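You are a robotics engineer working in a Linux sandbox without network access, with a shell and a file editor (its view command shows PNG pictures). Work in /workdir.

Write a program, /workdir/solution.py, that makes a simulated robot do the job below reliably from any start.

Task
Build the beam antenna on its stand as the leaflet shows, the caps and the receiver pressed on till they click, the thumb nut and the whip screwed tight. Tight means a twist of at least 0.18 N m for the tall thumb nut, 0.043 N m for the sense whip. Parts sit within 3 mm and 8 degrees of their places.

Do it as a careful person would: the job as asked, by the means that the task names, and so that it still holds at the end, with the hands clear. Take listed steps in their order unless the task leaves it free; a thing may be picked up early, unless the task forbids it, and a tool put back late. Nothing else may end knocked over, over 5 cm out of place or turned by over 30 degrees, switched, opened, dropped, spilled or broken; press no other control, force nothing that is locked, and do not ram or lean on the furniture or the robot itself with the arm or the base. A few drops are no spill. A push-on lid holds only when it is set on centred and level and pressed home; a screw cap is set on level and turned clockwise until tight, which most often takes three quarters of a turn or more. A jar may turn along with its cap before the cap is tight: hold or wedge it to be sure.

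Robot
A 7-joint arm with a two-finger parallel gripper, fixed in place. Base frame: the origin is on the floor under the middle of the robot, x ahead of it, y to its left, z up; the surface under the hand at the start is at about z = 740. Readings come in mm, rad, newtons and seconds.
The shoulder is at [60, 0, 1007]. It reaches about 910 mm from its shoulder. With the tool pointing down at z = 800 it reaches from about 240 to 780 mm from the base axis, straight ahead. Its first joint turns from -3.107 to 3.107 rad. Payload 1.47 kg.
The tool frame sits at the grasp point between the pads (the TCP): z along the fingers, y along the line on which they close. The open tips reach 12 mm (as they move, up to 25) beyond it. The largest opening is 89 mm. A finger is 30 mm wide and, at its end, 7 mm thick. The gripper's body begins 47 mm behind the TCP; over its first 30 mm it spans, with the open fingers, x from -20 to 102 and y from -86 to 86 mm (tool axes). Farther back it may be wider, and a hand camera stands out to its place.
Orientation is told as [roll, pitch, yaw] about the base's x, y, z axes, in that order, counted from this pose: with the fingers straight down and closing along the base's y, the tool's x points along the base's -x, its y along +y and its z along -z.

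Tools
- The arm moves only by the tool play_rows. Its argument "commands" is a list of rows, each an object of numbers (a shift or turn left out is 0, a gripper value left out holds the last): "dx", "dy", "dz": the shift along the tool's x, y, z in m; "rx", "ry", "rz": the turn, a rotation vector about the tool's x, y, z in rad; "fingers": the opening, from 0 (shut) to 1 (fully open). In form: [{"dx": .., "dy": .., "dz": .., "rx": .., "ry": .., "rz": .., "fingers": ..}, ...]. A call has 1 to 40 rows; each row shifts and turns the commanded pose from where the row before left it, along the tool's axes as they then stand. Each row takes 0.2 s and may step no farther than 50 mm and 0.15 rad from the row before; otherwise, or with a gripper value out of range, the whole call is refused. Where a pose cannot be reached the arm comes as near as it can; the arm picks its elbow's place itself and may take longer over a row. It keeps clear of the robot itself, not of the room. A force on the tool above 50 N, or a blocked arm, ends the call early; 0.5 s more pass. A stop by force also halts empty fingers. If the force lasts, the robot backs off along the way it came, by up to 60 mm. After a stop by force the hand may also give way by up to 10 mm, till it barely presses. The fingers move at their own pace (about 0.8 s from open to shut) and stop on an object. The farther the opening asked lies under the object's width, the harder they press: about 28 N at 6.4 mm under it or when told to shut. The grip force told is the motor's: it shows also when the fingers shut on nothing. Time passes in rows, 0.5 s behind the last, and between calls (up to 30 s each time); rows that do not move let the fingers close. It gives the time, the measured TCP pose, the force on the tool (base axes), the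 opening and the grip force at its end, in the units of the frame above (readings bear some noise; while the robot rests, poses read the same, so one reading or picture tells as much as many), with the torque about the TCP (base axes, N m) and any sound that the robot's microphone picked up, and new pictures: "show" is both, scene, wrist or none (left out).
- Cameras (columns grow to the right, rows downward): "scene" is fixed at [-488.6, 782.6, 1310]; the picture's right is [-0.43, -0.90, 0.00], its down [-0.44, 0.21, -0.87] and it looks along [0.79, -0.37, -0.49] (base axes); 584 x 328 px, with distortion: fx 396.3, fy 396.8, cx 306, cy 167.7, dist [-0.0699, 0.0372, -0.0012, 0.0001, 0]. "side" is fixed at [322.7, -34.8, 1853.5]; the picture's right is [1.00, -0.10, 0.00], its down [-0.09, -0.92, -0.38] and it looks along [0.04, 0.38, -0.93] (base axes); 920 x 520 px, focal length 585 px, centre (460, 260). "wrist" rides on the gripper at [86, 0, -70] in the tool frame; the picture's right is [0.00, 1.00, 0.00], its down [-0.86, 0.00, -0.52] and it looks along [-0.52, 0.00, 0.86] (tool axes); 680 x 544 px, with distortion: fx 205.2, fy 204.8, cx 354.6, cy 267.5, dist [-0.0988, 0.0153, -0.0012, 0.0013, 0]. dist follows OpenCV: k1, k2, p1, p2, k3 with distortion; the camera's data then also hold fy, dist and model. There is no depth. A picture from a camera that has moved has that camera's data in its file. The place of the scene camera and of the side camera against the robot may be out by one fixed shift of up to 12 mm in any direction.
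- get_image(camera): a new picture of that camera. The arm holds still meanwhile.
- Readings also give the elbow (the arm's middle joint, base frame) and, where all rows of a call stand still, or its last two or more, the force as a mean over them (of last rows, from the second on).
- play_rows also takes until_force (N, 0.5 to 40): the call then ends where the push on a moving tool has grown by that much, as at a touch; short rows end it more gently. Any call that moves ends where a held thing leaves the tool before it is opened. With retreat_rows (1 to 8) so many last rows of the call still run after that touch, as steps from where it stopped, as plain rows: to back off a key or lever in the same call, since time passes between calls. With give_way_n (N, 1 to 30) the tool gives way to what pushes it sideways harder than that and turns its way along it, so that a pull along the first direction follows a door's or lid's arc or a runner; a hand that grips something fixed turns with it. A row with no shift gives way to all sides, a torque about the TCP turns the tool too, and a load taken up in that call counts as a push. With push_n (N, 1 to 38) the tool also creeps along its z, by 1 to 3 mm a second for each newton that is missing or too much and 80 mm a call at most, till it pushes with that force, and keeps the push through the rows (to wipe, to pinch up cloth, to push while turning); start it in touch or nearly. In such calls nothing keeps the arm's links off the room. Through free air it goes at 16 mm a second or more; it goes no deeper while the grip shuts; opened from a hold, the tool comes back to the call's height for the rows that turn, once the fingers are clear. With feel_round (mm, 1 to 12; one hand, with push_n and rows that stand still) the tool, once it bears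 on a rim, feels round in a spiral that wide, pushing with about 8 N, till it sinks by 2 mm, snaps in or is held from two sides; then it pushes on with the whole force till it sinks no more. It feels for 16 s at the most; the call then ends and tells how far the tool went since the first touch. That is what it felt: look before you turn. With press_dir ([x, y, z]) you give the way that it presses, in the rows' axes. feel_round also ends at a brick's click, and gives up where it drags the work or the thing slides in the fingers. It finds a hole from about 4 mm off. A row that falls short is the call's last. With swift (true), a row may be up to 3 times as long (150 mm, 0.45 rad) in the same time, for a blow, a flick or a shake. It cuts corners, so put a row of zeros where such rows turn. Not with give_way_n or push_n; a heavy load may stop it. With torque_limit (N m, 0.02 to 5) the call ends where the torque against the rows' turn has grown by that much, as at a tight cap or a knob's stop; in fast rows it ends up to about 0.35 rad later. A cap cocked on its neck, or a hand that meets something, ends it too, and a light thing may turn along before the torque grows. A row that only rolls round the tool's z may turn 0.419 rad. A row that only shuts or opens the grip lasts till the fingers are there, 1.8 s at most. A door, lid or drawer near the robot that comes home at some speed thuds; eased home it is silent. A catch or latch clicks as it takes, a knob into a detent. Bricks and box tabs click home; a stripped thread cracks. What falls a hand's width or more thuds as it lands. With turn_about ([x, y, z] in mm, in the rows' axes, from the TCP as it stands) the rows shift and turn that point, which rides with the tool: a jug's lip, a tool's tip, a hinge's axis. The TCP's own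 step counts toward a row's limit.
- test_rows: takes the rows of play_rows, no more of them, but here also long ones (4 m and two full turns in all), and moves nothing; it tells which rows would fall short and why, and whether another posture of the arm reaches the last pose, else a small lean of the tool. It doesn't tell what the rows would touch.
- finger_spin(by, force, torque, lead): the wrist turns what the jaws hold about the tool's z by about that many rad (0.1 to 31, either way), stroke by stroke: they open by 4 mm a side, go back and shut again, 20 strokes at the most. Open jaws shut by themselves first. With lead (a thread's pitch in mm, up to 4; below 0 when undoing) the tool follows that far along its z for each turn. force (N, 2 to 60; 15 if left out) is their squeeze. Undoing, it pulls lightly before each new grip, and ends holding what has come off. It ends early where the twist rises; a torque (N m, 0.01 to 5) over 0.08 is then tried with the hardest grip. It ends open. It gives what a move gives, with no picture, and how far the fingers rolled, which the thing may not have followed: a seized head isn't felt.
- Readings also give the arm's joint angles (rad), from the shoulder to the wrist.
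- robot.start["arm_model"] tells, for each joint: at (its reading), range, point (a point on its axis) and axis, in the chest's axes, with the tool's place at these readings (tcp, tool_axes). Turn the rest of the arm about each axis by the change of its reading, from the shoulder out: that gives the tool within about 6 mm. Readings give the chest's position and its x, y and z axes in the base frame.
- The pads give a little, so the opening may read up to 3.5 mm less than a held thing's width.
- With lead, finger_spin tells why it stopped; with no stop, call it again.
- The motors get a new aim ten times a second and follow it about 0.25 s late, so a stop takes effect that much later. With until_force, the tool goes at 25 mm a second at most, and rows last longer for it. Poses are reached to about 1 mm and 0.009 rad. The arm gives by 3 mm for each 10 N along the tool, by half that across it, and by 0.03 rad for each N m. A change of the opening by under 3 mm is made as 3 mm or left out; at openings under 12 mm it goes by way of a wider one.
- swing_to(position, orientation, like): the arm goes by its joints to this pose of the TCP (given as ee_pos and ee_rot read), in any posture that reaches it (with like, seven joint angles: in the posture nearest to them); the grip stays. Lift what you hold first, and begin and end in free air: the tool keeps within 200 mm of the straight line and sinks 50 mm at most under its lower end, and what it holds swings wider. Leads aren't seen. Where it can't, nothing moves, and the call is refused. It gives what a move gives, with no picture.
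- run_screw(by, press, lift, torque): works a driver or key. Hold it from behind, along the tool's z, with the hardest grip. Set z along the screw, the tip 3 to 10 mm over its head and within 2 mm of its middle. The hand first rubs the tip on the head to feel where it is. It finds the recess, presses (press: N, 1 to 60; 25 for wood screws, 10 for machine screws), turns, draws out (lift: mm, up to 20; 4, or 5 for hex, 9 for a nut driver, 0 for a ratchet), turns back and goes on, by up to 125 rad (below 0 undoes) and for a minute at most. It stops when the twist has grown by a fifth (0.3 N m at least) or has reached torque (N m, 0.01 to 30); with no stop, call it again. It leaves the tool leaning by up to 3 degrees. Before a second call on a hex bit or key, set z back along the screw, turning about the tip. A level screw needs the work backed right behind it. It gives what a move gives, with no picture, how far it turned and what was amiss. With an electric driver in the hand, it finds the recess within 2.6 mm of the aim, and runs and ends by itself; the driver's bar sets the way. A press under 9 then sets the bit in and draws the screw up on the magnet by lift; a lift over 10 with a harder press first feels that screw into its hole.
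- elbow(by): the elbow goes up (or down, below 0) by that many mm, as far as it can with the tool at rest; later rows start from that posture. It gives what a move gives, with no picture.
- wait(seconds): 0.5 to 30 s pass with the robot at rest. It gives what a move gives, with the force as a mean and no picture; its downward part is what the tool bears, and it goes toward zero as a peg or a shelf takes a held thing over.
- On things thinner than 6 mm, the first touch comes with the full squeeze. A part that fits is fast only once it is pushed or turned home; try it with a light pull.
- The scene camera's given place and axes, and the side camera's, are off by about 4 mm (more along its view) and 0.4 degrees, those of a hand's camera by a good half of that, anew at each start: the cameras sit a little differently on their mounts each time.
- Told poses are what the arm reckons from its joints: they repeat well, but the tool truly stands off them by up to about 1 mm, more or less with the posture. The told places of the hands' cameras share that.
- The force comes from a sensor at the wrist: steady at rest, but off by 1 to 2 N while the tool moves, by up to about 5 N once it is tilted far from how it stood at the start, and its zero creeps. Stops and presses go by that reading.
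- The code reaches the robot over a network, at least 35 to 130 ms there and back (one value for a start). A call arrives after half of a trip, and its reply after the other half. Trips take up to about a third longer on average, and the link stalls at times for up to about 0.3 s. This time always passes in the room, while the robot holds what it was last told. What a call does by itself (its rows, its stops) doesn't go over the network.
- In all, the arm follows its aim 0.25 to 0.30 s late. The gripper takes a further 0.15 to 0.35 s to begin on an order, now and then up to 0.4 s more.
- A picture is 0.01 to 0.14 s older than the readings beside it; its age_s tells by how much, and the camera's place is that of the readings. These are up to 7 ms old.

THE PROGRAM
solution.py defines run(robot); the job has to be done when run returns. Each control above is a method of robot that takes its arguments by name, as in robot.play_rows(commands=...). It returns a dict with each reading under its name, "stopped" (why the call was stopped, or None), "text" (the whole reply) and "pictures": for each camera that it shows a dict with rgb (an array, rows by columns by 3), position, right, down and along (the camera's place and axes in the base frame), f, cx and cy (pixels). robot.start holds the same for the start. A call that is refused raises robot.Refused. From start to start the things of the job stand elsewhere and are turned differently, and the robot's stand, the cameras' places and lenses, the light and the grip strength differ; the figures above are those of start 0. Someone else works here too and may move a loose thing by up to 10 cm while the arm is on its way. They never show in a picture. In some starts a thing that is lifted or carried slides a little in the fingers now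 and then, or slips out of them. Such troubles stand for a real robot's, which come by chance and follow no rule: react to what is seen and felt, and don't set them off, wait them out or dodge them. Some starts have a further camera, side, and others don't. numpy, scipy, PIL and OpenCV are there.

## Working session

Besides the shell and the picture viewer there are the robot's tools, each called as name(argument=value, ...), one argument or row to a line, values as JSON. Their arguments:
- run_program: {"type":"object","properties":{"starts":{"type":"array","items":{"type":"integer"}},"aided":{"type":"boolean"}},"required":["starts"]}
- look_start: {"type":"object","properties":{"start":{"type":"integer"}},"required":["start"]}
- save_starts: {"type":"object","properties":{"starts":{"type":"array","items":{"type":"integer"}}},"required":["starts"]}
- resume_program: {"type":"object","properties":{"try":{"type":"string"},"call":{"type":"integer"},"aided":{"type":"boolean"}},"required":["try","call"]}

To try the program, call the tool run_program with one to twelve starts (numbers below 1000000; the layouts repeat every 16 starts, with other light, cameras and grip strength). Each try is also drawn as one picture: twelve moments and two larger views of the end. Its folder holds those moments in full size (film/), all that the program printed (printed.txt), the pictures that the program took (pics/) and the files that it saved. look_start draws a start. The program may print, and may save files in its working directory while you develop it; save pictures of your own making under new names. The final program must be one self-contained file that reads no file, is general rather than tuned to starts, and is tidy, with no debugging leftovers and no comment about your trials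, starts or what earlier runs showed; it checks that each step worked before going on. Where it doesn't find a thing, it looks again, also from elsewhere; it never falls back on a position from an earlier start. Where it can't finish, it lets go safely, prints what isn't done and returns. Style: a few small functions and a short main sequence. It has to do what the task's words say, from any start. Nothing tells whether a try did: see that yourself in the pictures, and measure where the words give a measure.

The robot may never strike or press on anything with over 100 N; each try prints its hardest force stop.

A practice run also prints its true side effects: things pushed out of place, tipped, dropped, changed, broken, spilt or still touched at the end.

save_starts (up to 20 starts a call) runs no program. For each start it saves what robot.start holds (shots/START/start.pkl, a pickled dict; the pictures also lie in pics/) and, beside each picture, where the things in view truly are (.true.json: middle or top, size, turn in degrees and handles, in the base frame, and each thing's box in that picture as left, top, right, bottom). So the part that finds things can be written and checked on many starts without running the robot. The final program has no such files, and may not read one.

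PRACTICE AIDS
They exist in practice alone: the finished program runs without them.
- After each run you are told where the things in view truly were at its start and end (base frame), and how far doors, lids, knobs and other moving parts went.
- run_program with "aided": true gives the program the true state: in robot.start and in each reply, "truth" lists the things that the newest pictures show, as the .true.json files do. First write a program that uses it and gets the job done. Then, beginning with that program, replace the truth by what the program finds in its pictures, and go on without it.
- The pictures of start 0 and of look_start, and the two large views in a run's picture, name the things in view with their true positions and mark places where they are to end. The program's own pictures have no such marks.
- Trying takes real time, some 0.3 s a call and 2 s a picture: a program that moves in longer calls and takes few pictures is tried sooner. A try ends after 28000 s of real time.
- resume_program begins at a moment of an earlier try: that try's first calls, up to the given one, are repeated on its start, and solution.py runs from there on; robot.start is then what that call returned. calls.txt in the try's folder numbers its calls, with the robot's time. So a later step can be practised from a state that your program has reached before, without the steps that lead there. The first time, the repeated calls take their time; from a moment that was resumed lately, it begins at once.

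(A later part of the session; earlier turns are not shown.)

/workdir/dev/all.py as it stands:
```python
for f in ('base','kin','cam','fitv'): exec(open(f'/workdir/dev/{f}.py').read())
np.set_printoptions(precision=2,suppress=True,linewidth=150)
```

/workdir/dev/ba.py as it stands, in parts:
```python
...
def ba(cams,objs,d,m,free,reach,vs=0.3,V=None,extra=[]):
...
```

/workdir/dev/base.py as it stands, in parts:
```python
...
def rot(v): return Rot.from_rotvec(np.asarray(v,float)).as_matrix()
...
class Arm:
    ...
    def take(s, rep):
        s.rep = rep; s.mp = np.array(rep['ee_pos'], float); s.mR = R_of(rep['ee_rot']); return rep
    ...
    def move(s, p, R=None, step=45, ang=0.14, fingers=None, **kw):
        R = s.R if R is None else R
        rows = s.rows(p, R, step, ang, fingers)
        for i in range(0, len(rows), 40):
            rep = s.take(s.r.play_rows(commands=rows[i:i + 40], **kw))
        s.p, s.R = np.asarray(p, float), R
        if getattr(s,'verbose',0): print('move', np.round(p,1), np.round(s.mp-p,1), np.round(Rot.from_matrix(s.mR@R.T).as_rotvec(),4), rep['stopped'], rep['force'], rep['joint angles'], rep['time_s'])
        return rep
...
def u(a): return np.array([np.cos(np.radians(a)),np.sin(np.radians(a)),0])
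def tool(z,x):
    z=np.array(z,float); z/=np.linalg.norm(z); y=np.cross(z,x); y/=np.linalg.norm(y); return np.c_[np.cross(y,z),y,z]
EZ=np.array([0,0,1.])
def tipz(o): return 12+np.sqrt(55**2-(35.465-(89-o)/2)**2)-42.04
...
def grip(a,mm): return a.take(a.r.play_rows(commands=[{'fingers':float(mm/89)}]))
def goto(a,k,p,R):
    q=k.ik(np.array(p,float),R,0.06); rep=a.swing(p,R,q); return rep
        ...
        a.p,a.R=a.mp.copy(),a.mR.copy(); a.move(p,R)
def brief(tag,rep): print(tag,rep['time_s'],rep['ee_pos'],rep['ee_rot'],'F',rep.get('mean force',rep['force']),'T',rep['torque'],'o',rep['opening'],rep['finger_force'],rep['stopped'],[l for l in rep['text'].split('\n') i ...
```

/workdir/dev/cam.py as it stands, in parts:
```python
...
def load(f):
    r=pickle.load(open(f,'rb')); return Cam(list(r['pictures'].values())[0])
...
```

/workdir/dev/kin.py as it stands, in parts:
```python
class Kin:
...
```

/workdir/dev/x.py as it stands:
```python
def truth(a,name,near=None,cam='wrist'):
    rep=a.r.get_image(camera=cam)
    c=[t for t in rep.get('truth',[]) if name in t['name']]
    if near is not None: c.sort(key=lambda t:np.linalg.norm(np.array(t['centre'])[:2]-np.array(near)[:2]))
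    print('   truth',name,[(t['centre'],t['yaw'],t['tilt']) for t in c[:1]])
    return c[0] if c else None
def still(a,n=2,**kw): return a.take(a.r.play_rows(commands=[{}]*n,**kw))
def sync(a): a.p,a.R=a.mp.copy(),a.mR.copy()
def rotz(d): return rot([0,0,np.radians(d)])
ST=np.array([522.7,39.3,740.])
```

run_program(
  starts=[1],
  aided=true,
)

```text
start 1: the program ran to its end; ended at 19 s after 17 calls; force stops 0; side effects: none; picture: runs/010_start1/film.png
truly, at the start (base frame, mm): antenna boom middle [343.0, 107.0, 759.0], turned -91.0 degrees; blue antenna element middle [508.0, -281.0, 747.0], turned -180.0 degrees; red antenna element middle [277.0, -250.0, 747.0], turned 170.0 degrees; orange antenna element middle [388.0, -24.0, 747.0], turned -1.0 degrees; yellow antenna element middle [593.0, -312.0, 747.0], turned -140.0 degrees; green antenna element middle [549.0, -103.0, 747.0], turned -63.0 degrees; purple antenna element middle [390.0, -250.0, 747.0], turned -18.0 degrees; tall thumb nut middle [423.0, 131.0, 751.0], turned -83.0 degrees; push cap middle [516.0, 228.0, 747.0], turned 87.0 degrees; push cap middle [285.0, 91.0, 747.0], turned -78.0 degrees; push cap middle [390.0, 280.0, 747.0], turned -149.0 degrees; push cap middle [525.0, 296.0, 747.0], turned 83.0 degrees; push cap middle [448.0, 282.0, 747.0], turned -142.0 degrees; push cap middle [726.0, 323.0, 747.0], turned -9.0 degrees; signal receiver middle [483.0, 519.0, 756.0], turned 52.0 degrees; sense whip middle [303.0, 363.0, 747.0], turned 159.0 degrees
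truly, at the end (base frame, mm): antenna boom middle [523.0, 56.0, 809.0], turned -90.0 degrees; blue antenna element middle [508.0, -281.0, 747.0], turned -180.0 degrees; red antenna element middle [277.0, -250.0, 747.0], turned 170.0 degrees; orange antenna element middle [388.0, -24.0, 747.0], turned -1.0 degrees; yellow antenna element middle [593.0, -312.0, 747.0], turned -140.0 degrees; green antenna element middle [549.0, -103.0, 747.0], turned -63.0 degrees; purple antenna element middle [390.0, -250.0, 747.0], turned -18.0 degrees; tall thumb nut middle [421.0, 130.0, 751.0], turned -133.0 degrees; push cap middle [516.0, 228.0, 747.0], turned 87.0 degrees; push cap middle [285.0, 91.0, 747.0], turned -78.0 degrees; push cap middle [390.0, 280.0, 747.0], turned -149.0 degrees; push cap middle [525.0, 296.0, 747.0], turned 83.0 degrees; push cap middle [448.0, 282.0, 747.0], turned -142.0 degrees; push cap middle [726.0, 323.0, 747.0], turned -9.0 degrees; signal receiver middle [483.0, 519.0, 756.0], turned 52.0 degrees; sense whip middle [303.0, 363.0, 747.0], turned 159.0 degrees
swing [343.8 137.6 828. ] [-0.6  0.1 -0.4] [-0.004  -0.0019  0.0014] None [0.3, -0.1, 0.0] [0.438, -0.269, 0.017, 2.773, 0.002, 0.639, 2.04] 3.6
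   truth boom [([343.0, 107.0, 759.0], -91.0, 0)]
grip 7.2 [343.2, 137.6, 767.8] [0.0, 0.002, 1.552] F [0.15, -0.06, 0.33] T [0.17, 0.0, 0.04] o 16.1 27.8 None []
lift 8.8 [343.6, 137.7, 862.9] [0.0, 0.0, 1.552] F [0.6, -0.1, -1.1] T [0.04, 0.08, -0.01] o 16.1 28.5 None []
   truth boom [([343.0, 107.0, 854.0], -91.0, 0)]
   truth boom [([522.0, 56.0, 838.0], -90.0, 0)]
down 14.6 [523.2, 86.6, 817.8] [-0.002, -0.002, 1.573] F [-0.4, -0.1, 0.6] T [-0.01, 0.03, -0.03] o 16.1 28.4 stopped in row 7: the force on the tool changed by as much as was asked; the commanded pose now lies on the row's line, as far along as the tool got ["stopped in row 7: the force on the tool changed by as much as was asked; the commanded pose now lies on the row's line, as far along as the tool got"]
   truth boom [([523.0, 56.0, 809.0], -90.0, 0)]
still 15.8 [523.2, 86.6, 817.8] [-0.002, -0.002, 1.573] F [-0.24, -0.12, 0.4] T [0.05, 0.0, -0.03] o 16.1 27.9 None []
   truth boom [([523.0, 56.0, 809.0], -90.0, 0)]
```

```bash
cd /workdir && cat > /tmp/p.py <<'E'
exec(open('/workdir/dev/ba.py').read())
b=pickle.load(open('/workdir/dev/ba2.pkl','rb'))
for x in b[1:]:
    if isinstance(x,dict):
        for n,T in x.items():
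            T=T if isinstance(T,np.ndarray) else T[1]
            print(n,T[:3,3],'x',T[:3,0].round(3),'z',T[:3,2].round(3), np.degrees(np.arctan2(T[1,2],T[0,2])).round(1))
E
python3 /tmp/p.py; cat runs/010_start1/calls.txt
```

```text
boom [342.91  90.63 740.  ] x [-0.02 -1.   -0.  ] z [ 0. -0.  1.] -89.4
blue [ 508.25 -281.75  740.  ] x [-1. -0. -0.] z [-0.  0.  1.] 100.8
red [ 276.88 -249.86  740.  ] x [-0.98  0.18 -0.  ] z [0. 0. 1.] 81.1
orange [387.72 -24.88 740.  ] x [ 1.   -0.02 -0.  ] z [ 0. -0.  1.] -70.2
yellow [ 593. -312.  740.] x [-0.77 -0.64  0.  ] z [0. 0. 1.] 0.0
green [ 548.32 -102.96  740.  ] x [ 0.45 -0.9  -0.  ] z [-0. -0.  1.] -126.5
purple [ 389.76 -250.03  740.  ] x [ 0.95 -0.31 -0.  ] z [0. 0. 1.] 0.6
cap0 [515.19 227.   740.  ] x [ 1.   -0.04  0.  ] z [-0.  0.  1.] 173.1
cap1 [285.23  90.4  740.  ] x [ 1.    0.03 -0.  ] z [ 0. -0.  1.] -46.9
cap2 [389.96 279.26 740.  ] x [ 1.  0. -0.] z [ 0. -0.  1.] -89.5
cap3 [524.3  295.67 740.  ] x [ 1. -0.  0.] z [-0. -0.  1.] -169.0
cap4 [447.99 281.15 740.  ] x [1.   0.03 0.  ] z [-0. -0.  1.] -143.0
stand [522.73  39.3  740.  ] x [ 0.  1. -0.] z [-0.  0.  1.] 135.1
rec [470.99 527.94 756.  ] x [ 0.61  0.79 -0.  ] z [ 0.79 -0.61  0.  ] -37.9
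nut [425.17 113.09 747.65] x [-0.12  0.19 -0.97] z [-0.11  0.97  0.2 ] 96.5
whip [329.38 352.3  749.75] x [ 0.08 -0.02 -1.  ] z [-0.93  0.36 -0.08] 159.1
1 1.5 s play_rows
2 3.6 s swing_to
3 3.7 s get_image
4 4.6 s play_rows
5 5.5 s play_rows
6 7.2 s play_rows
7 8.8 s play_rows
8 8.9 s get_image
9 11.2 s play_rows
10 12.1 s play_rows
11 12.2 s get_image
12 14.6 s play_rows
13 14.7 s get_image
14 15.8 s play_rows
15 17.3 s play_rows
16 18.4 s play_rows
17 18.5 s get_image
```

```bash
cd /workdir && cat >> dev/x.py <<'E'
def tilted(axis_az,th):
    # tool on the +axis side, camera high
    h=u(axis_az); th=np.radians(th)
    return tool(-np.sin(th)*h-np.cos(th)*EZ, EZ)
E
cat > dev/e7.py <<'E'
def run(robot):
    a = Arm(robot); k = Kin(robot.start)
    a.move(a.p+[0,0,60]); grip(a,42)
    az=99; ax=u(az)*np.cos(0.2)+EZ*np.sin(0.2); c=np.array([421,130,751.2]); head=c+12*ax
    R=tilted(az,45); g=head-R@[-8,0,tipz(25)-8]
    goto(a,k,g+[0,0,80],R); a.move(g+[0,0,15],R); truth(a,'nut')
    brief('touch',a.move(g-[0,0,6],R,step=3,until_force=4)); print(g)
    sync(a); brief('still',still(a)); a.move(a.p+[0,0,2],R); brief('grip',grip(a,0)); truth(a,'nut')
    P=a.mp.copy(); rel_o=R.T@(c-17.5*ax-P); rel_ax=R.T@ax
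    brief('lift',a.move(a.p+[0,0,70],R,step=20)); truth(a,'nut')
    Q=rot(np.cross(ax,EZ)/np.linalg.norm(np.cross(ax,EZ))*np.arccos(ax[2])); R2=Q@R
    spot=np.array([380,170,740.]); g2=spot-R2@rel_o
    brief('turn',a.move(g2+[0,0,50],R2)); truth(a,'nut'); a.move(g2+[0,0,8],R2)
    brief('set',a.move(g2-[0,0,4],R2,step=3,until_force=3)); print(g2); truth(a,'nut')
    sync(a); grip(a,42); a.move(a.p+[0,0,70],R2); truth(a,'nut')
E
cat dev/base.py dev/kin.py dev/x.py dev/e7.py > solution.py
```

```text
(no output)
```

resume_program(
  try="010_start1",
  call=17,
  aided=true,
)

```text
start 1: the program ran to its end; ended at 41 s after 20 calls; force stops 0; side effects: none; picture: runs/011_start1/film.png
truly, at the start (base frame, mm): antenna boom middle [343.0, 107.0, 759.0], turned -91.0 degrees; blue antenna element middle [508.0, -281.0, 747.0], turned -180.0 degrees; red antenna element middle [277.0, -250.0, 747.0], turned 170.0 degrees; orange antenna element middle [388.0, -24.0, 747.0], turned -1.0 degrees; yellow antenna element middle [593.0, -312.0, 747.0], turned -140.0 degrees; green antenna element middle [549.0, -103.0, 747.0], turned -63.0 degrees; purple antenna element middle [390.0, -250.0, 747.0], turned -18.0 degrees; tall thumb nut middle [423.0, 131.0, 751.0], turned -83.0 degrees; push cap middle [516.0, 228.0, 747.0], turned 87.0 degrees; push cap middle [285.0, 91.0, 747.0], turned -78.0 degrees; push cap middle [390.0, 280.0, 747.0], turned -149.0 degrees; push cap middle [525.0, 296.0, 747.0], turned 83.0 degrees; push cap middle [448.0, 282.0, 747.0], turned -142.0 degrees; push cap middle [726.0, 323.0, 747.0], turned -9.0 degrees; signal receiver middle [483.0, 519.0, 756.0], turned 52.0 degrees; sense whip middle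 [303.0, 363.0, 747.0], turned 159.0 degrees
truly, at the end (base frame, mm): antenna boom middle [523.0, 56.0, 809.0], turned -90.0 degrees; blue antenna element middle [508.0, -281.0, 747.0], turned -180.0 degrees; red antenna element middle [277.0, -250.0, 747.0], turned 170.0 degrees; orange antenna element middle [388.0, -24.0, 747.0], turned -1.0 degrees; yellow antenna element middle [593.0, -312.0, 747.0], turned -140.0 degrees; green antenna element middle [549.0, -103.0, 747.0], turned -63.0 degrees; purple antenna element middle [390.0, -250.0, 747.0], turned -18.0 degrees; tall thumb nut middle [380.0, 169.0, 757.0], turned -99.0 degrees; push cap middle [516.0, 228.0, 747.0], turned 87.0 degrees; push cap middle [285.0, 91.0, 747.0], turned -78.0 degrees; push cap middle [390.0, 280.0, 747.0], turned -149.0 degrees; push cap middle [525.0, 296.0, 747.0], turned 83.0 degrees; push cap middle [448.0, 282.0, 747.0], turned -142.0 degrees; push cap middle [726.0, 323.0, 747.0], turned -9.0 degrees; signal receiver middle [483.0, 519.0, 756.0], turned 52.0 degrees; sense whip middle [303.0, 363.0, 747.0], turned 159.0 degrees
swing [418.2 147.8 851.2] [ 0.5 -0.1  0.2] [ 0.0014  0.0002 -0.0019] None [0.0, -0.5, 0.0] [0.724, 0.232, 0.016, 2.201, -0.665, 1.283, 2.541] 22.7
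   truth nut [([421.0, 130.0, 751.0], -133.0, 78)]
touch 26.3 [418.0, 148.3, 767.6] [0.002, 0.784, 1.726] F [-0.1, -0.1, 0.6] T [0.04, -0.02, 0.0] o 42.5 0.0 stopped in row 7: the force on the tool changed by as much as was asked; the commanded pose now lies on the row's line, as far along as the tool got ["stopped in row 7: the force on the tool changed by as much as was asked; the commanded pose now lies on the row's line, as far along as the tool got"]
[418.18117296 147.79737352 771.15616156]
still 27.4 [418.0, 148.0, 767.6] [0.002, 0.784, 1.726] F [-0.06, -0.16, 0.28] T [0.03, -0.04, 0.03] o 42.5 0.1 None []
grip 30.2 [418.5, 148.1, 770.0] [0.002, 0.784, 1.732] F [-0.1, 0.02, 0.08] T [-0.01, -0.05, 0.03] o 24.5 28.4 None []
   truth nut [([421.0, 130.0, 751.0], -139.0, 78)]
lift 31.9 [418.1, 147.9, 839.8] [-0.002, 0.787, 1.73] F [-0.2, 0.1, 0.4] T [0.02, -0.03, 0.0] o 24.5 27.9 None []
   truth nut [([421.0, 130.0, 821.0], -140.0, 79)]
turn 34.8 [382.5, 154.7, 829.2] [-0.002, -0.585, 1.728] F [-0.1, -0.3, 0.0] T [0.03, 0.0, -0.03] o 24.5 28.8 None []
   truth nut [([381.0, 169.0, 808.0], -99.0, 0)]
set 37.4 [382.5, 155.4, 778.7] [0.0, -0.583, 1.728] F [0.1, 0.2, 0.3] T [-0.02, 0.0, -0.02] o 24.5 28.0 stopped in row 4: the force on the tool changed by as much as was asked; the commanded pose now lies on the row's line, as far along as the tool got ["stopped in row 4: the force on the tool changed by as much as was asked; the commanded pose now lies on the row's line, as far along as the tool got"]
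[382.67237367 155.44291788 779.1390799 ]
   truth nut [([380.0, 169.0, 758.0], -99.0, 0)]
   truth nut [([380.0, 169.0, 757.0], -99.0, 0)]
```

```bash
cd /workdir && cat > dev/e8.py <<'E'
def run(robot):
    a = Arm(robot); k = Kin(robot.start)
    R=tool(-EZ,u(20)); g=np.array([380.2,169.3,788])
    goto(a,k,g+[0,0,80],R); a.move(g+[0,0,20],R,fingers=0.48); a.move(g,R); brief('grip',grip(a,0)); truth(a,'nut')
    brief('lift',a.move(g+[0,0,110],R,step=20))
    g=ST+[0,0,66+48]; a.move(g+[0,0,45],R); a.move(g+[0,0,14],R); truth(a,'nut')
    brief('down',a.move(g,R,step=3,until_force=4)); truth(a,'nut'); sync(a)
    brief('feel',still(a,3,push_n=6,feel_round=4)); truth(a,'nut')
    for i in range(3):
        rep=a.take(robot.finger_spin(by=12.0,force=25,torque=0.25,lead=1.0)); brief('spin',rep); truth(a,'nut')
        if 'twist' in rep['text'] and i>=1: break
E
cat dev/base.py dev/kin.py dev/x.py dev/e8.py > solution.py; tail -1 runs/011_start1/calls.txt
```

```text
37 40.8 s get_image
```

resume_program(
  try="011_start1",
  call=37,
  aided=true,
)

```text
start 1: the program ran to its end; ended at 220 s after 19 calls; force stops 0; side effects: none; picture: runs/012_start1/film.png
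truly, at the start (base frame, mm): antenna boom middle [343.0, 107.0, 759.0], turned -91.0 degrees; blue antenna element middle [508.0, -281.0, 747.0], turned -180.0 degrees; red antenna element middle [277.0, -250.0, 747.0], turned 170.0 degrees; orange antenna element middle [388.0, -24.0, 747.0], turned -1.0 degrees; yellow antenna element middle [593.0, -312.0, 747.0], turned -140.0 degrees; green antenna element middle [549.0, -103.0, 747.0], turned -63.0 degrees; purple antenna element middle [390.0, -250.0, 747.0], turned -18.0 degrees; tall thumb nut middle [423.0, 131.0, 751.0], turned -83.0 degrees; push cap middle [516.0, 228.0, 747.0], turned 87.0 degrees; push cap middle [285.0, 91.0, 747.0], turned -78.0 degrees; push cap middle [390.0, 280.0, 747.0], turned -149.0 degrees; push cap middle [525.0, 296.0, 747.0], turned 83.0 degrees; push cap middle [448.0, 282.0, 747.0], turned -142.0 degrees; push cap middle [726.0, 323.0, 747.0], turned -9.0 degrees; signal receiver middle [483.0, 519.0, 756.0], turned 52.0 degrees; sense whip middle [303.0, 363.0, 747.0], turned 159.0 degrees
truly, at the end (base frame, mm): antenna boom middle [522.0, 56.0, 809.0], turned -90.0 degrees; blue antenna element middle [508.0, -281.0, 747.0], turned -180.0 degrees; red antenna element middle [277.0, -250.0, 747.0], turned 170.0 degrees; orange antenna element middle [388.0, -24.0, 747.0], turned -1.0 degrees; yellow antenna element middle [593.0, -312.0, 747.0], turned -140.0 degrees; green antenna element middle [549.0, -103.0, 747.0], turned -63.0 degrees; purple antenna element middle [390.0, -250.0, 747.0], turned -18.0 degrees; tall thumb nut middle [523.0, 40.0, 824.0], turned 1.0 degrees; push cap middle [516.0, 228.0, 747.0], turned 87.0 degrees; push cap middle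 [285.0, 91.0, 747.0], turned -78.0 degrees; push cap middle [390.0, 280.0, 747.0], turned -149.0 degrees; push cap middle [525.0, 296.0, 747.0], turned 83.0 degrees; push cap middle [448.0, 282.0, 747.0], turned -142.0 degrees; push cap middle [726.0, 323.0, 747.0], turned -9.0 degrees; signal receiver middle [483.0, 519.0, 756.0], turned 52.0 degrees; sense whip middle [303.0, 363.0, 747.0], turned 159.0 degrees
swing [380.2 169.3 868. ] [1.  0.3 0.1] [0.0005 0.0044 0.0015] None [0.6, 0.1, -0.1] [0.471, -0.204, 0.016, 2.566, 0.007, 0.782, 0.129] 42.7
grip 46.6 [380.5, 169.6, 787.7] [-0.003, -0.002, -2.793] F [-0.17, -0.17, 0.21] T [0.04, -0.06, 0.0] o 25.1 27.4 None []
   truth nut [([380.0, 170.0, 758.0], -99.0, 0)]
lift 48.6 [380.9, 169.6, 898.0] [-0.003, -0.002, -2.793] F [0.0, -0.2, -0.3] T [0.04, 0.0, -0.01] o 25.1 28.0 None []
   truth nut [([522.0, 40.0, 838.0], -99.0, 0)]
down 53.7 [523.0, 39.7, 859.9] [-0.002, -0.002, -2.793] F [0.2, -0.4, 0.8] T [0.05, -0.04, -0.01] o 25.1 28.4 stopped in row 5: the force on the tool changed by as much as was asked; the commanded pose now lies on the row's line, as far along as the tool got ["stopped in row 5: the force on the tool changed by as much as was asked; the commanded pose now lies on the row's line, as far along as the tool got"]
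   truth nut [([523.0, 40.0, 829.0], -99.0, 0)]
feel 71.2 [521.5, 39.5, 860.0] [-0.005, 0.031, -2.786] F [0.59, 0.34, 5.69] T [0.05, -0.19, -0.02] o 25.1 27.7 None ['the tool went since the first touch: [-1.5, -0.3, 0.0]']
   truth nut [([522.0, 40.0, 830.0], -99.0, 1)]
spin 116.0 [522.2, 39.4, 857.8] [-0.009, -0.021, 0.922] F [-0.04, -0.08, 0.2] T [0.03, 0.01, -0.01] o 38.1 0.0 None ['fingers rolled: 12.008', 'strokes: 5']
   truth nut [([523.0, 40.0, 828.0], -66.0, 0)]
spin 167.4 [522.0, 38.6, 855.5] [-0.026, -0.009, 1.494] F [0.15, -0.15, 0.22] T [0.02, 0.01, 0.0] o 38.1 0.0 None ['fingers rolled: 12.008', 'strokes: 5']
   truth nut [([523.0, 40.0, 826.0], -32.0, 0)]
spin 219.7 [522.2, 39.7, 851.8] [-0.039, 0.008, 2.058] F [0.36, -0.06, 0.33] T [0.07, 0.0, 0.0] o 38.1 0.0 None ['fingers rolled: 12.008', 'strokes: 5']
   truth nut [([523.0, 40.0, 824.0], 1.0, 0)]
```

```bash
cd /workdir && cat > dev/e9.py <<'E'
def run(robot):
    a = Arm(robot); k = Kin(robot.start)
    R=tool(-EZ,a.R[:,0]); a.move(ST+[0,0,66+48],R); brief('centre',a.rep); print(a.rep['joint angles'])
    for i in range(2):
        rep=a.take(robot.finger_spin(by=12.0,force=25,torque=0.25,lead=1.0)); print(rep['text']); truth(a,'nut')
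    sync(a); a.move(a.p+[0,0,60],tool(-EZ,a.R[:,0])); truth(a,'boom')
    # element
    for name,x,near in (('orange',-44,[388,-24]),('green',110,[549,-103])):
        c,yaw={'orange':([387.7,-24.9],-1.1),'green':([548.3,-103],-63.4)}[name]
        R=tool(-EZ,u(yaw+90 if name=='green' else yaw-90)); g=np.r_[c,740+3+25]
        if name=='green': R=tool(-EZ,u(yaw-90+180)); g=np.r_[c,740+3+25]
        grip(a,40); goto(a,k,g+[0,0,130],R); a.move(g+[0,0,15],R); brief('down',a.move(g,R,step=5,until_force=5)); brief('grip',grip(a,0))
        brief('lift',a.move(g+[0,0,120],R,step=20)); truth(a,name)
        R=tool(-EZ,u(0)); g=ST+x*u(-90)+[0,0,66+28]+([0,0,0] if name=='orange' else [1.5,1.0,0])
        a.move(g+[0,0,54],R); a.move(g+[0,0,26],R); truth(a,name)
        brief('down',a.move(g-[0,0,3],R,step=3,until_force=5)); truth(a,name); sync(a)
        if a.mp[2]>g[2]+2: brief('feel',still(a,3,push_n=8,feel_round=4)); truth(a,name)
        sync(a); grip(a,36); a.move(a.p+[0,0,70],R); truth(a,name)
E
cat dev/base.py dev/kin.py dev/x.py dev/e9.py > solution.py; tail -1 runs/012_start1/calls.txt
```

```text
56 219.8 s get_image
```

resume_program(
  try="012_start1",
  call=56,
  aided=true,
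)

```text
start 1: the program ran to its end; ended at 317 s after 39 calls; force stops 1, the hardest at 50 N; side effects: none; picture: runs/013_start1/film.png
truly, at the start (base frame, mm): antenna boom middle [343.0, 107.0, 759.0], turned -91.0 degrees; blue antenna element middle [508.0, -281.0, 747.0], turned -180.0 degrees; red antenna element middle [277.0, -250.0, 747.0], turned 170.0 degrees; orange antenna element middle [388.0, -24.0, 747.0], turned -1.0 degrees; yellow antenna element middle [593.0, -312.0, 747.0], turned -140.0 degrees; green antenna element middle [549.0, -103.0, 747.0], turned -63.0 degrees; purple antenna element middle [390.0, -250.0, 747.0], turned -18.0 degrees; tall thumb nut middle [423.0, 131.0, 751.0], turned -83.0 degrees; push cap middle [516.0, 228.0, 747.0], turned 87.0 degrees; push cap middle [285.0, 91.0, 747.0], turned -78.0 degrees; push cap middle [390.0, 280.0, 747.0], turned -149.0 degrees; push cap middle [525.0, 296.0, 747.0], turned 83.0 degrees; push cap middle [448.0, 282.0, 747.0], turned -142.0 degrees; push cap middle [726.0, 323.0, 747.0], turned -9.0 degrees; signal receiver middle [483.0, 519.0, 756.0], turned 52.0 degrees; sense whip middle [303.0, 363.0, 747.0], turned 159.0 degrees
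truly, at the end (base frame, mm): antenna boom middle [526.0, 54.0, 809.0], turned -93.0 degrees; blue antenna element middle [508.0, -281.0, 747.0], turned -180.0 degrees; red antenna element middle [277.0, -250.0, 747.0], turned 170.0 degrees; orange antenna element middle [527.0, 82.0, 813.0], turned 87.0 degrees; yellow antenna element middle [593.0, -312.0, 747.0], turned -140.0 degrees; green antenna element middle [549.0, -103.0, 747.0], turned -63.0 degrees; purple antenna element middle [390.0, -250.0, 747.0], turned -18.0 degrees; tall thumb nut middle [525.0, 38.0, 823.0], turned -135.0 degrees; push cap middle [516.0, 228.0, 747.0], turned 87.0 degrees; push cap middle [285.0, 91.0, 747.0], turned -78.0 degrees; push cap middle [390.0, 280.0, 747.0], turned -149.0 degrees; push cap middle [525.0, 296.0, 747.0], turned 83.0 degrees; push cap middle [448.0, 282.0, 747.0], turned -142.0 degrees; push cap middle [726.0, 323.0, 747.0], turned -9.0 degrees; signal receiver middle [483.0, 519.0, 756.0], turned 52.0 degrees; sense whip middle [303.0, 363.0, 747.0], turned 159.0 degrees

down 268.0 [387.3, -24.7, 767.7] [0.0, 0.0, 1.555] F [-0.1, -0.3, 0.2] T [0.05, -0.02, 0.0] o 40.9 0.1 None []
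grip 269.5 [387.2, -24.7, 767.7] [0.0, 0.0, 1.555] F [-0.27, -0.48, -0.04] T [0.05, -0.03, 0.0] o 22.0 28.3 None []
lift 271.4 [386.9, -24.8, 888.4] [0.0, 0.0, 1.555] F [0.0, -0.3, -0.2] T [0.05, 0.0, -0.01] o 22.0 28.1 None []
   truth orange [([387.0, -24.0, 868.0], -1.0, 0)]
   truth orange [([522.0, 83.0, 838.0], 90.0, 0)]
down 278.5 [522.5, 83.7, 835.0] [0.0, 0.0, 3.136] F [-0.4, 0.0, 0.8] T [0.05, -0.04, 0.0] o 22.0 27.5 stopped in row 10: the force on the tool changed by as much as was asked; the commanded pose now lies on the row's line, as far along as the tool got ["stopped in row 10: the force on the tool changed by as much as was asked; the commanded pose now lies on the row's line, as far along as the tool got"]
   truth orange [([522.0, 84.0, 813.0], 90.0, 0)]
   truth orange [([522.0, 84.0, 813.0], 90.0, 0)]
swing [ 548.3 -103.   898. ] [ 0.5 -0.7 -0.4] [0.0036 0.0018 0.0033] None [-0.5, -0.2, 0.5] [-0.147, 0.176, -0.066, 2.033, 0.017, 0.934, -0.691] 284.5
down 287.3 [551.9, -104.6, 789.4] [-0.014, -0.002, -2.672] F [-0.1, -0.5, 0.7] T [0.08, -0.06, -0.01] o 42.5 0.1 stopped in row 3: the force on the tool changed by as much as was asked; the commanded pose now lies on the row's line, as far along as the tool got ['stops so far: 1, the hardest at 50 N', "stopped in row 3: the force on the tool changed by as much as was asked; the commanded pose now lies on the row's line, as far along as the tool got"]
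grip 288.9 [551.5, -104.3, 789.4] [-0.007, -0.004, -2.672] F [-0.23, -0.18, 0.46] T [0.03, -0.03, 0.0] o 0.0 17.4 None ['stops so far: 1, the hardest at 50 N']
lift 290.8 [551.8, -105.5, 909.3] [-0.007, -0.004, -2.672] F [-0.2, 0.0, -0.2] T [0.02, -0.03, -0.01] o 0.0 17.0 None ['stops so far: 1, the hardest at 50 N']
   truth green [([549.0, -103.0, 747.0], -63.0, 0)]
   truth green [([549.0, -103.0, 747.0], -63.0, 0)]
down 296.1 [527.9, -71.0, 853.0] [-0.005, -0.004, -3.135] F [0.2, -0.2, -0.1] T [0.04, 0.02, 0.0] o 0.0 16.9 None ['stops so far: 1, the hardest at 50 N']
   truth green [([549.0, -103.0, 747.0], -63.0, 0)]
feel 313.5 [529.2, -67.1, 852.3] [-0.005, -0.007, -3.14] F [-3.28, -2.07, 8.18] T [0.0, 0.21, 0.01] o 0.0 17.3 None ['the tool went since the first touch: [1.3, 4.1, 0.2]', 'stops so far: 1, the hardest at 50 N']
   truth green [([549.0, -103.0, 747.0], -63.0, 0)]
   truth green [([549.0, -103.0, 747.0], -63.0, 0)]
```

```bash
cd /workdir && head -50 runs/013_start1/printed.txt | cut -c1-300; cat runs/013_start1/calls.txt | tail -42 | head -24
```

```text
centre 220.7 [522.7, 38.4, 853.9] [-0.003, 0.002, 2.058] F [0.3, -0.5, 0.2] T [0.08, 0.04, -0.01] o 38.1 0.0 None []
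[0.131, 0.136, -0.047, 2.227, 0.009, 0.773, 1.162]
time_s: 246.7
ee_pos: [522.7, 39.9, 854.2]
ee_rot: [0.004, 0.005, -2.543]
force: [0.1, -0.1, 0.1]
mean force: [0.1, 0.06, 0.04]
torque: [0.02, 0.01, -0.01]
opening: 37.5
finger_force: 0.1
joint angles: [0.012, 0.136, 0.075, 2.229, -0.016, 0.771, -0.501]
elbow: [151.0, 5.1, 1289.8]
chest position: [0.1, 0.1, 1007.1]
chest axes: [[1.0, 0.0, 0.0], [0.0, 1.0, 0.0], [0.0, 0.0, 1.0]]
fingers rolled: 2.025
strokes: 4
stopped: the twist at the wrist rose to the torque asked for
   truth nut [([523.0, 40.0, 823.0], -131.0, 0)]
time_s: 259.5
ee_pos: [522.8, 40.0, 854.3]
ee_rot: [0.002, 0.005, -2.571]
force: [-0.3, -0.3, 0.5]
mean force: [-0.21, -0.24, 0.17]
torque: [0.05, -0.05, 0.0]
opening: 37.5
finger_force: 0.0
joint angles: [0.014, 0.136, 0.073, 2.229, -0.012, 0.773, -0.476]
elbow: [151.0, 5.1, 1289.8]
chest position: [0.1, 0.1, 1007.1]
chest axes: [[1.0, 0.0, 0.0], [0.0, 1.0, 0.0], [0.0, 0.0, 1.0]]
fingers rolled: 0.017
strokes: 2
stopped: the twist at the wrist rose to the torque asked for
   truth nut [([523.0, 40.0, 823.0], -132.0, 0)]
   truth boom [([522.0, 56.0, 809.0], -90.0, 0)]
swing [387.7 -24.9 898. ] [ 0.1 -0.2 -0.4] [-0.     -0.002   0.0014] None [-0.2, -0.2, 0.0] [-0.099, -0.393, 0.024, 2.637, 0.012, 0.894, 1.503] 265.5
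down 268.0 [387.3, -24.7, 767.7] [0.0, 0.0, 1.555] F [-0.1, -0.3, 0.2] T [0.05, -0.02, 0.0] o 40.9 0.1 None []
grip 269.5 [387.2, -24.7, 767.7] [0.0, 0.0, 1.555] F [-0.27, -0.48, -0.04] T [0.05, -0.03, 0.0] o 22.0 28.3 None []
lift 271.4 [386.9, -24.8, 888.4] [0.0, 0.0, 1.555] F [0.0, -0.3, -0.2] T [0.05, 0.0, -0.01] o 22.0 28.1 None []
   truth orange [([387.0, -24.0, 868.0], -1.0, 0)]
   truth orange [([522.0, 83.0, 838.0], 90.0, 0)]
down 278.5 [522.5, 83.7, 835.0] [0.0, 0.0, 3.136] F [-0.4, 0.0, 0.8] T [0.05, -0.04, 0.0] o 22.0 27.5 stopped in row 10: the force on the tool changed by as much as was asked; the commanded pose now lies on the row's line, as far along as the tool got ["stopped in row 10: the force on the tool chang
   truth orange [([522.0, 84.0, 813.0], 90.0, 0)]
   truth orange [([522.0, 84.0, 813.0], 90.0, 0)]
swing [ 548.3 -103.   898. ] [ 0.5 -0.7 -0.4] [0.0036 0.0018 0.0033] None [-0.5, -0.2, 0.5] [-0.147, 0.176, -0.066, 2.033, 0.017, 0.934, -0.691] 284.5
down 287.3 [551.9, -104.6, 789.4] [-0.014, -0.002, -2.672] F [-0.1, -0.5, 0.7] T [0.08, -0.06, -0.01] o 42.5 0.1 stopped in row 3: the force on the tool changed by as much as was asked; the commanded pose now lies on the row's line, as far along as the tool got ['stops so far: 1, the hardest at 50 N
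grip 288.9 [551.5, -104.3, 789.4] [-0.007, -0.004, -2.672] F [-0.23, -0.18, 0.46] T [0.03, -0.03, 0.0] o 0.0 17.4 None ['stops so far: 1, the hardest at 50 N']
lift 290.8 [551.8, -105.5, 909.3] [-0.007, -0.004, -2.672] F [-0.2, 0.0, -0.2] T [0.02, -0.03, -0.01] o 0.0 17.0 None ['stops so far: 1, the hardest at 50 N']
   truth green [([549.0, -103.0, 747.0], -63.0, 0)]
   truth green [([549.0, -103.0, 747.0], -63.0, 0)]
54 167.6 s get_image
55 219.7 s finger_spin
56 219.8 s get_image
57 220.7 s play_rows
58 246.7 s finger_spin
59 246.9 s get_image
60 259.5 s finger_spin
61 259.6 s get_image
62 260.8 s play_rows
63 260.9 s get_image
64 262.4 s play_rows
65 265.5 s swing_to
66 266.8 s play_rows
67 268.0 s play_rows
68 269.5 s play_rows
69 271.4 s play_rows
70 271.5 s get_image
71 274.6 s play_rows
72 275.5 s play_rows
73 275.6 s get_image
74 278.5 s play_rows
75 278.6 s get_image
76 280.1 s play_rows
77 281.2 s play_rows
```

View /workdir/runs/013_start1/film.png

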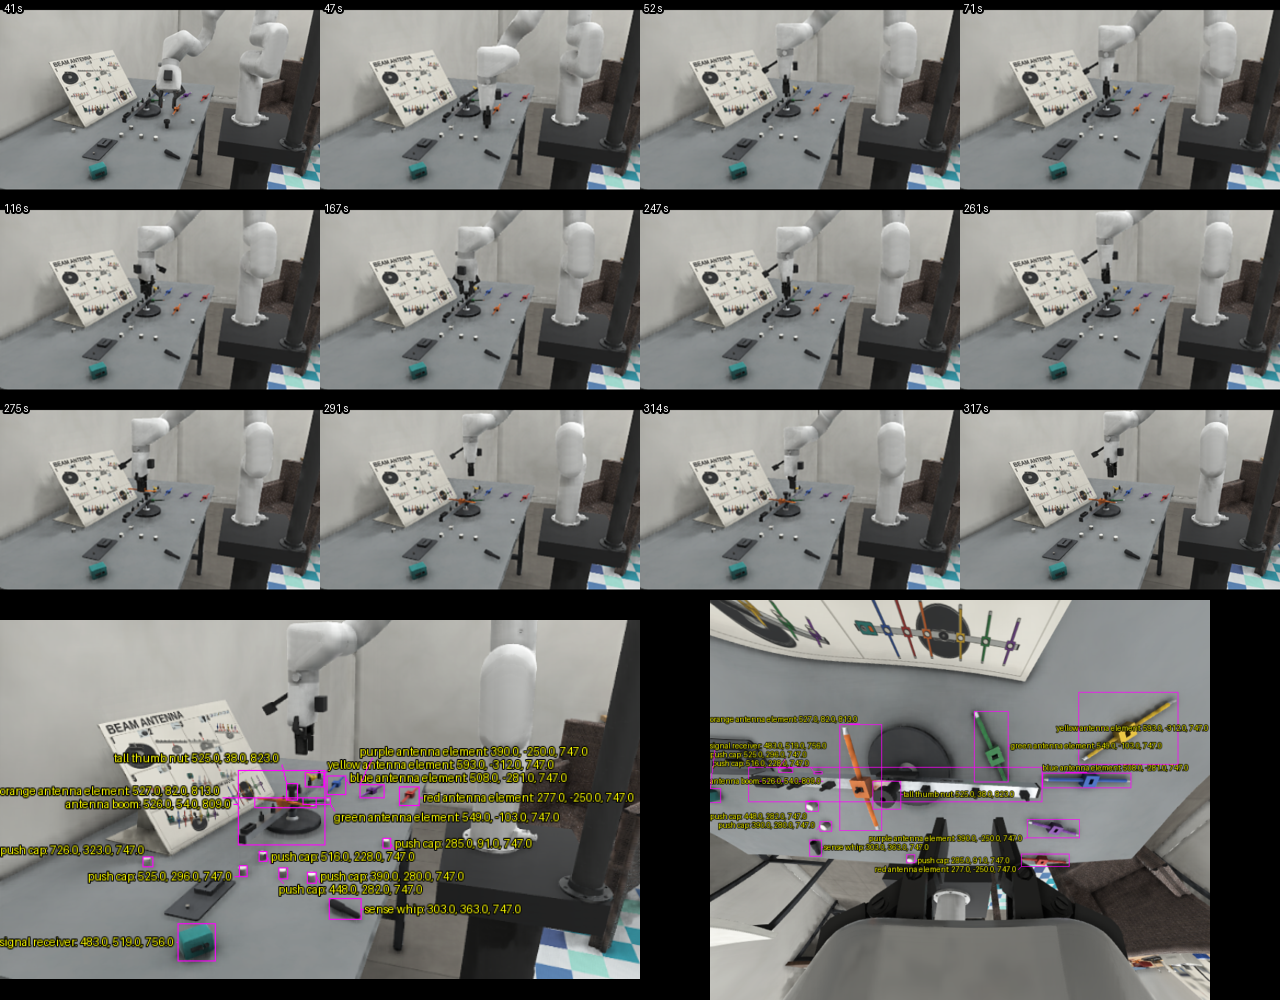

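```bash
cd /workdir
cat > dev/e10.py <<'E'
def run(robot):
    a = Arm(robot); k = Kin(robot.start)
    truth(a,'boom')
    R=tool(-EZ,u(30)); g=np.array([390,279.3,740+4+25])
    grip(a,36); goto(a,k,g+[0,0,130],R); a.move(g+[0,0,20],R); brief('down',a.move(g,R,step=5,until_force=5)); brief('grip',grip(a,0))
    brief('lift',a.move(g+[0,0,120],R,step=20)); truth(a,'cap',g)
    R=tool(-EZ,u(0)); g=ST-44*u(-90)+[0,0,80+29]
    a.move(g+[0,0,50],R); a.move(g+[0,0,14],R)
    brief('down',a.move(g-[0,0,3],R,step=3,until_force=3)); truth(a,'cap',g); sync(a)
    for i in range(12):
        rep=a.move(a.p-[0,0,1],R); brief('press',rep)
        if rep['force'][2]>25: break
    truth(a,'cap',g); sync(a); grip(a,30); a.move(a.p+[0,0,50],R); truth(a,'cap',g)
    grip(a,0); g=ST-204*u(-90)+[0,0,76+25]; a.move(g+[0,0,60],R); a.move(g+[0,0,6],R); brief('touch',a.move(g-[0,0,3],R,step=3,until_force=3)); sync(a)
    for i in range(14):
        rep=a.move(a.p-[0,0,1],R); brief('press',rep)
        if rep['force'][2]>35: break
    truth(a,'boom'); a.move(g+[0,0,10],R,step=2); truth(a,'boom')
E
sed -i "s/rep\['stopped'\],\[l for l in/[l[:60] for l in/; s/'chest axes','stopped')and/'chest axes')and/" dev/base.py
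cat dev/base.py dev/kin.py dev/x.py dev/e10.py > solution.py; sed -n 78,80p runs/013_start1/calls.txt
```

```text
78 281.3 s get_image
79 282.6 s play_rows
80 284.5 s swing_to
```

resume_program(
  try="013_start1",
  call=77,
  aided=true,
)

```text
start 1: the program ran to its end; ended at 334 s after 49 calls; force stops 0; side effects: none; picture: runs/014_start1/film.png
truly, at the start (base frame, mm): antenna boom middle [343.0, 107.0, 759.0], turned -91.0 degrees; blue antenna element middle [508.0, -281.0, 747.0], turned -180.0 degrees; red antenna element middle [277.0, -250.0, 747.0], turned 170.0 degrees; orange antenna element middle [388.0, -24.0, 747.0], turned -1.0 degrees; yellow antenna element middle [593.0, -312.0, 747.0], turned -140.0 degrees; green antenna element middle [549.0, -103.0, 747.0], turned -63.0 degrees; purple antenna element middle [390.0, -250.0, 747.0], turned -18.0 degrees; tall thumb nut middle [423.0, 131.0, 751.0], turned -83.0 degrees; push cap middle [516.0, 228.0, 747.0], turned 87.0 degrees; push cap middle [285.0, 91.0, 747.0], turned -78.0 degrees; push cap middle [390.0, 280.0, 747.0], turned -149.0 degrees; push cap middle [525.0, 296.0, 747.0], turned 83.0 degrees; push cap middle [448.0, 282.0, 747.0], turned -142.0 degrees; push cap middle [726.0, 323.0, 747.0], turned -9.0 degrees; signal receiver middle [483.0, 519.0, 756.0], turned 52.0 degrees; sense whip middle [303.0, 363.0, 747.0], turned 159.0 degrees
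truly, at the end (base frame, mm): antenna boom middle [522.0, 56.0, 809.0], turned -90.0 degrees; blue antenna element middle [508.0, -281.0, 747.0], turned -180.0 degrees; red antenna element middle [277.0, -250.0, 747.0], turned 170.0 degrees; orange antenna element middle [522.0, 84.0, 813.0], turned 90.0 degrees; yellow antenna element middle [593.0, -312.0, 747.0], turned -140.0 degrees; green antenna element middle [549.0, -103.0, 747.0], turned -63.0 degrees; purple antenna element middle [390.0, -250.0, 747.0], turned -18.0 degrees; tall thumb nut middle [523.0, 40.0, 823.0], turned -132.0 degrees; push cap middle [516.0, 228.0, 747.0], turned 87.0 degrees; push cap middle [285.0, 91.0, 747.0], turned -78.0 degrees; push cap middle [414.0, 359.0, 747.0], turned -146.0 degrees; push cap middle [525.0, 296.0, 747.0], turned 83.0 degrees; push cap middle [448.0, 282.0, 747.0], turned -142.0 degrees; push cap middle [726.0, 323.0, 747.0], turned -9.0 degrees; signal receiver middle [483.0, 519.0, 756.0], turned 52.0 degrees; sense whip middle [303.0, 363.0, 747.0], turned 159.0 degrees

press 305.0 [523.5, 82.9, 852.1] [0.005, 0.002, -3.14] F [-7.6, -2.0, 16.4] T [0.07, 0.15, 0.0] o 0.0 22.1 []
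press 305.9 [523.5, 82.9, 852.1] [0.005, 0.002, -3.14] F [-8.2, -2.1, 18.6] T [0.06, 0.23, 0.0] o 0.0 21.7 []
press 306.8 [523.5, 82.9, 852.1] [0.005, 0.002, -3.14] F [-9.6, -2.4, 20.7] T [0.07, 0.2, 0.01] o 0.0 22.1 []
press 307.6 [523.5, 82.9, 852.1] [0.004, 0.002, -3.14] F [-10.3, -2.4, 22.1] T [0.05, 0.26, 0.01] o 0.0 22.0 []
press 308.5 [523.5, 82.9, 852.1] [0.004, 0.004, -3.14] F [-9.0, -2.0, 23.2] T [0.05, 0.25, -0.01] o 0.0 22.1 []
   truth cap [([516.0, 228.0, 747.0], 87.0, 0)]
   truth cap [([516.0, 228.0, 747.0], 87.0, 0)]
touch 317.6 [522.8, 245.8, 836.4] [-0.007, 0.002, 3.14] F [-1.9, -2.0, 5.8] T [-0.03, 0.05, -0.03] o 0.0 22.8 ['stopped in row 3: the force on the tool changed by as much a']
press 318.6 [522.9, 246.7, 835.2] [0.0, 0.002, -3.142] F [-2.8, -1.4, 5.7] T [0.03, 0.0, -0.02] o 0.0 22.7 []
press 319.4 [523.0, 246.8, 835.0] [0.0, 0.0, -3.142] F [-2.4, -1.3, 6.2] T [0.05, -0.01, -0.04] o 0.0 23.1 []
press 320.3 [523.4, 247.1, 834.0] [-0.002, 0.004, -3.142] F [-1.1, -0.5, 6.2] T [0.05, -0.06, -0.03] o 0.0 22.6 []
press 321.2 [523.1, 247.4, 833.3] [-0.002, 0.004, -3.142] F [-1.0, -0.2, 6.0] T [0.04, -0.01, -0.04] o 0.0 22.8 []
press 322.1 [523.3, 247.8, 832.7] [-0.004, 0.004, -3.14] F [-1.1, 0.6, 6.3] T [0.04, 0.01, -0.05] o 0.0 22.6 []
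press 322.9 [523.3, 248.1, 832.0] [-0.004, 0.004, -3.14] F [-1.2, 0.1, 6.6] T [0.09, 0.0, -0.03] o 0.0 22.8 []
press 323.8 [523.1, 248.6, 830.6] [-0.004, 0.004, -3.14] F [-0.8, 0.9, 6.7] T [0.05, 0.08, -0.05] o 0.0 22.4 []
press 324.6 [523.2, 248.7, 830.4] [-0.004, 0.004, -3.14] F [-1.9, 1.3, 6.7] T [0.08, -0.02, -0.06] o 0.0 22.7 []
press 325.5 [523.3, 249.3, 829.1] [-0.005, 0.004, -3.14] F [-1.7, 1.6, 6.9] T [0.1, 0.01, -0.05] o 0.0 22.3 []
press 326.4 [523.4, 249.8, 827.8] [-0.005, 0.004, -3.14] F [-1.5, 1.8, 6.4] T [0.07, 0.02, -0.05] o 0.0 22.6 []
press 327.3 [523.3, 249.7, 827.8] [-0.007, 0.006, -3.138] F [-0.7, 3.0, 7.1] T [0.09, -0.01, -0.06] o 0.0 22.6 []
press 328.1 [523.5, 250.1, 827.1] [-0.007, 0.006, -3.138] F [-0.5, 3.2, 7.1] T [0.09, -0.01, -0.06] o 0.0 22.4 []
press 329.0 [523.4, 250.5, 825.8] [-0.007, 0.006, -3.138] F [-0.3, 3.4, 6.9] T [0.12, -0.02, -0.05] o 0.0 22.9 []
press 329.9 [523.4, 250.5, 825.5] [-0.009, 0.006, -3.138] F [-0.6, 3.9, 7.0] T [0.15, 0.03, -0.06] o 0.0 22.9 []
   truth boom [([522.0, 63.0, 812.0], -90.0, 6)]
   truth boom [([522.0, 56.0, 809.0], -90.0, 0)]
```

```bash
cd /workdir
head -16 runs/014_start1/printed.txt | cut -c1-200; cat > dev/e10.py <<'E'
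def run(robot):
    a = Arm(robot); k = Kin(robot.start)
    R=tool(-EZ,u(30)); g=np.array([448,281.2,740+4+25])
    grip(a,36); goto(a,k,g+[0,0,130],R); a.move(g+[0,0,20],R); t=truth(a,'cap',g); g[:2]=t['centre'][:2]; a.move(g+[0,0,20],R)
    brief('down',a.move(g,R,step=5,until_force=5)); brief('grip',grip(a,0))
    brief('lift',a.move(g+[0,0,120],R,step=20)); truth(a,'cap',g)
    R=tool(-EZ,u(0)); g=ST-44*u(-90)+[0,0,80+29]
    a.move(g+[0,0,50],R); a.move(g+[0,0,14],R)
    brief('down',a.move(g-[0,0,3],R,step=3,until_force=3)); truth(a,'cap',g); sync(a)
    for i in range(14):
        a.move(a.p-[0,0,0.7],R); rep=a.rep; brief('press',rep)
        if rep['force'][2]>25: break
    truth(a,'cap',g); sync(a); grip(a,30); a.move(a.p+[0,0,50],R); truth(a,'cap',g)
E
cat dev/base.py dev/kin.py dev/x.py dev/e10.py > solution.py
```

```text
   truth boom [([522.0, 56.0, 809.0], -90.0, 0)]
swing [390.  279.3 899. ] [ 1.  -0.1  0.1] [ 0.002  -0.0035  0.002 ] None [-0.4, -0.4, 0.4] [0.363, -0.038, 0.337, 2.29, 0.016, 0.885, 0.164] 284.6
down 288.1 [390.2, 279.2, 769.4] [0.0, 0.004, -2.616] F [-0.4, -0.3, 0.3] T [0.06, -0.05, 0.0] o 35.6 0.1 []
grip 289.6 [390.3, 279.1, 769.5] [0.0, 0.004, -2.616] F [-0.19, -0.26, 0.16] T [0.06, -0.05, 0.0] o 0.0 19.8 []
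lift 291.5 [389.9, 279.3, 889.2] [0.0, 0.005, -2.616] F [-0.2, 0.1, 0.1] T [0.0, -0.03, -0.01] o 0.0 19.1 []
   truth cap [([448.0, 282.0, 747.0], -142.0, 0)]
down 297.9 [523.4, 82.8, 852.4] [-0.003, -0.002, -3.14] F [0.2, -0.4, 0.4] T [0.08, 0.0, -0.01] o 0.0 20.4 ['stopped in row 6: the force on the tool changed by as much a']
   truth cap [([516.0, 228.0, 747.0], 87.0, 0)]
press 298.9 [523.4, 82.9, 852.4] [0.005, 0.002, -3.14] F [-0.3, -0.6, 2.2] T [0.07, -0.04, 0.0] o 0.0 19.6 []
press 299.7 [523.5, 82.9, 852.3] [0.005, 0.002, -3.14] F [-1.4, -0.6, 4.7] T [0.05, -0.01, -0.01] o 0.0 20.2 []
press 300.6 [523.5, 82.9, 852.2] [0.005, 0.002, -3.14] F [-2.3, -0.7, 6.7] T [0.03, 0.05, 0.0] o 0.0 21.6 []
press 301.5 [523.5, 82.9, 852.2] [0.005, 0.002, -3.14] F [-3.3, -0.8, 8.5] T [0.03, 0.08, 0.0] o 0.0 21.6 []
press 302.4 [523.5, 82.9, 852.1] [0.005, 0.002, -3.14] F [-4.5, -1.1, 10.6] T [0.03, 0.08, 0.0] o 0.0 21.8 []
press 303.3 [523.5, 82.9, 852.1] [0.005, 0.002, -3.14] F [-5.3, -1.4, 12.8] T [0.03, 0.16, 0.01] o 0.0 22.2 []
press 304.1 [523.5, 82.9, 852.2] [0.005, 0.002, -3.14] F [-6.2, -1.7, 14.2] T [0.05, 0.17, 0.0] o 0.0 21.8 []
press 305.0 [523.5, 82.9, 852.1] [0.005, 0.002, -3.14] F [-7.6, -2.0, 16.4] T [0.07, 0.15, 0.0] o 0.0 22.1 []
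```

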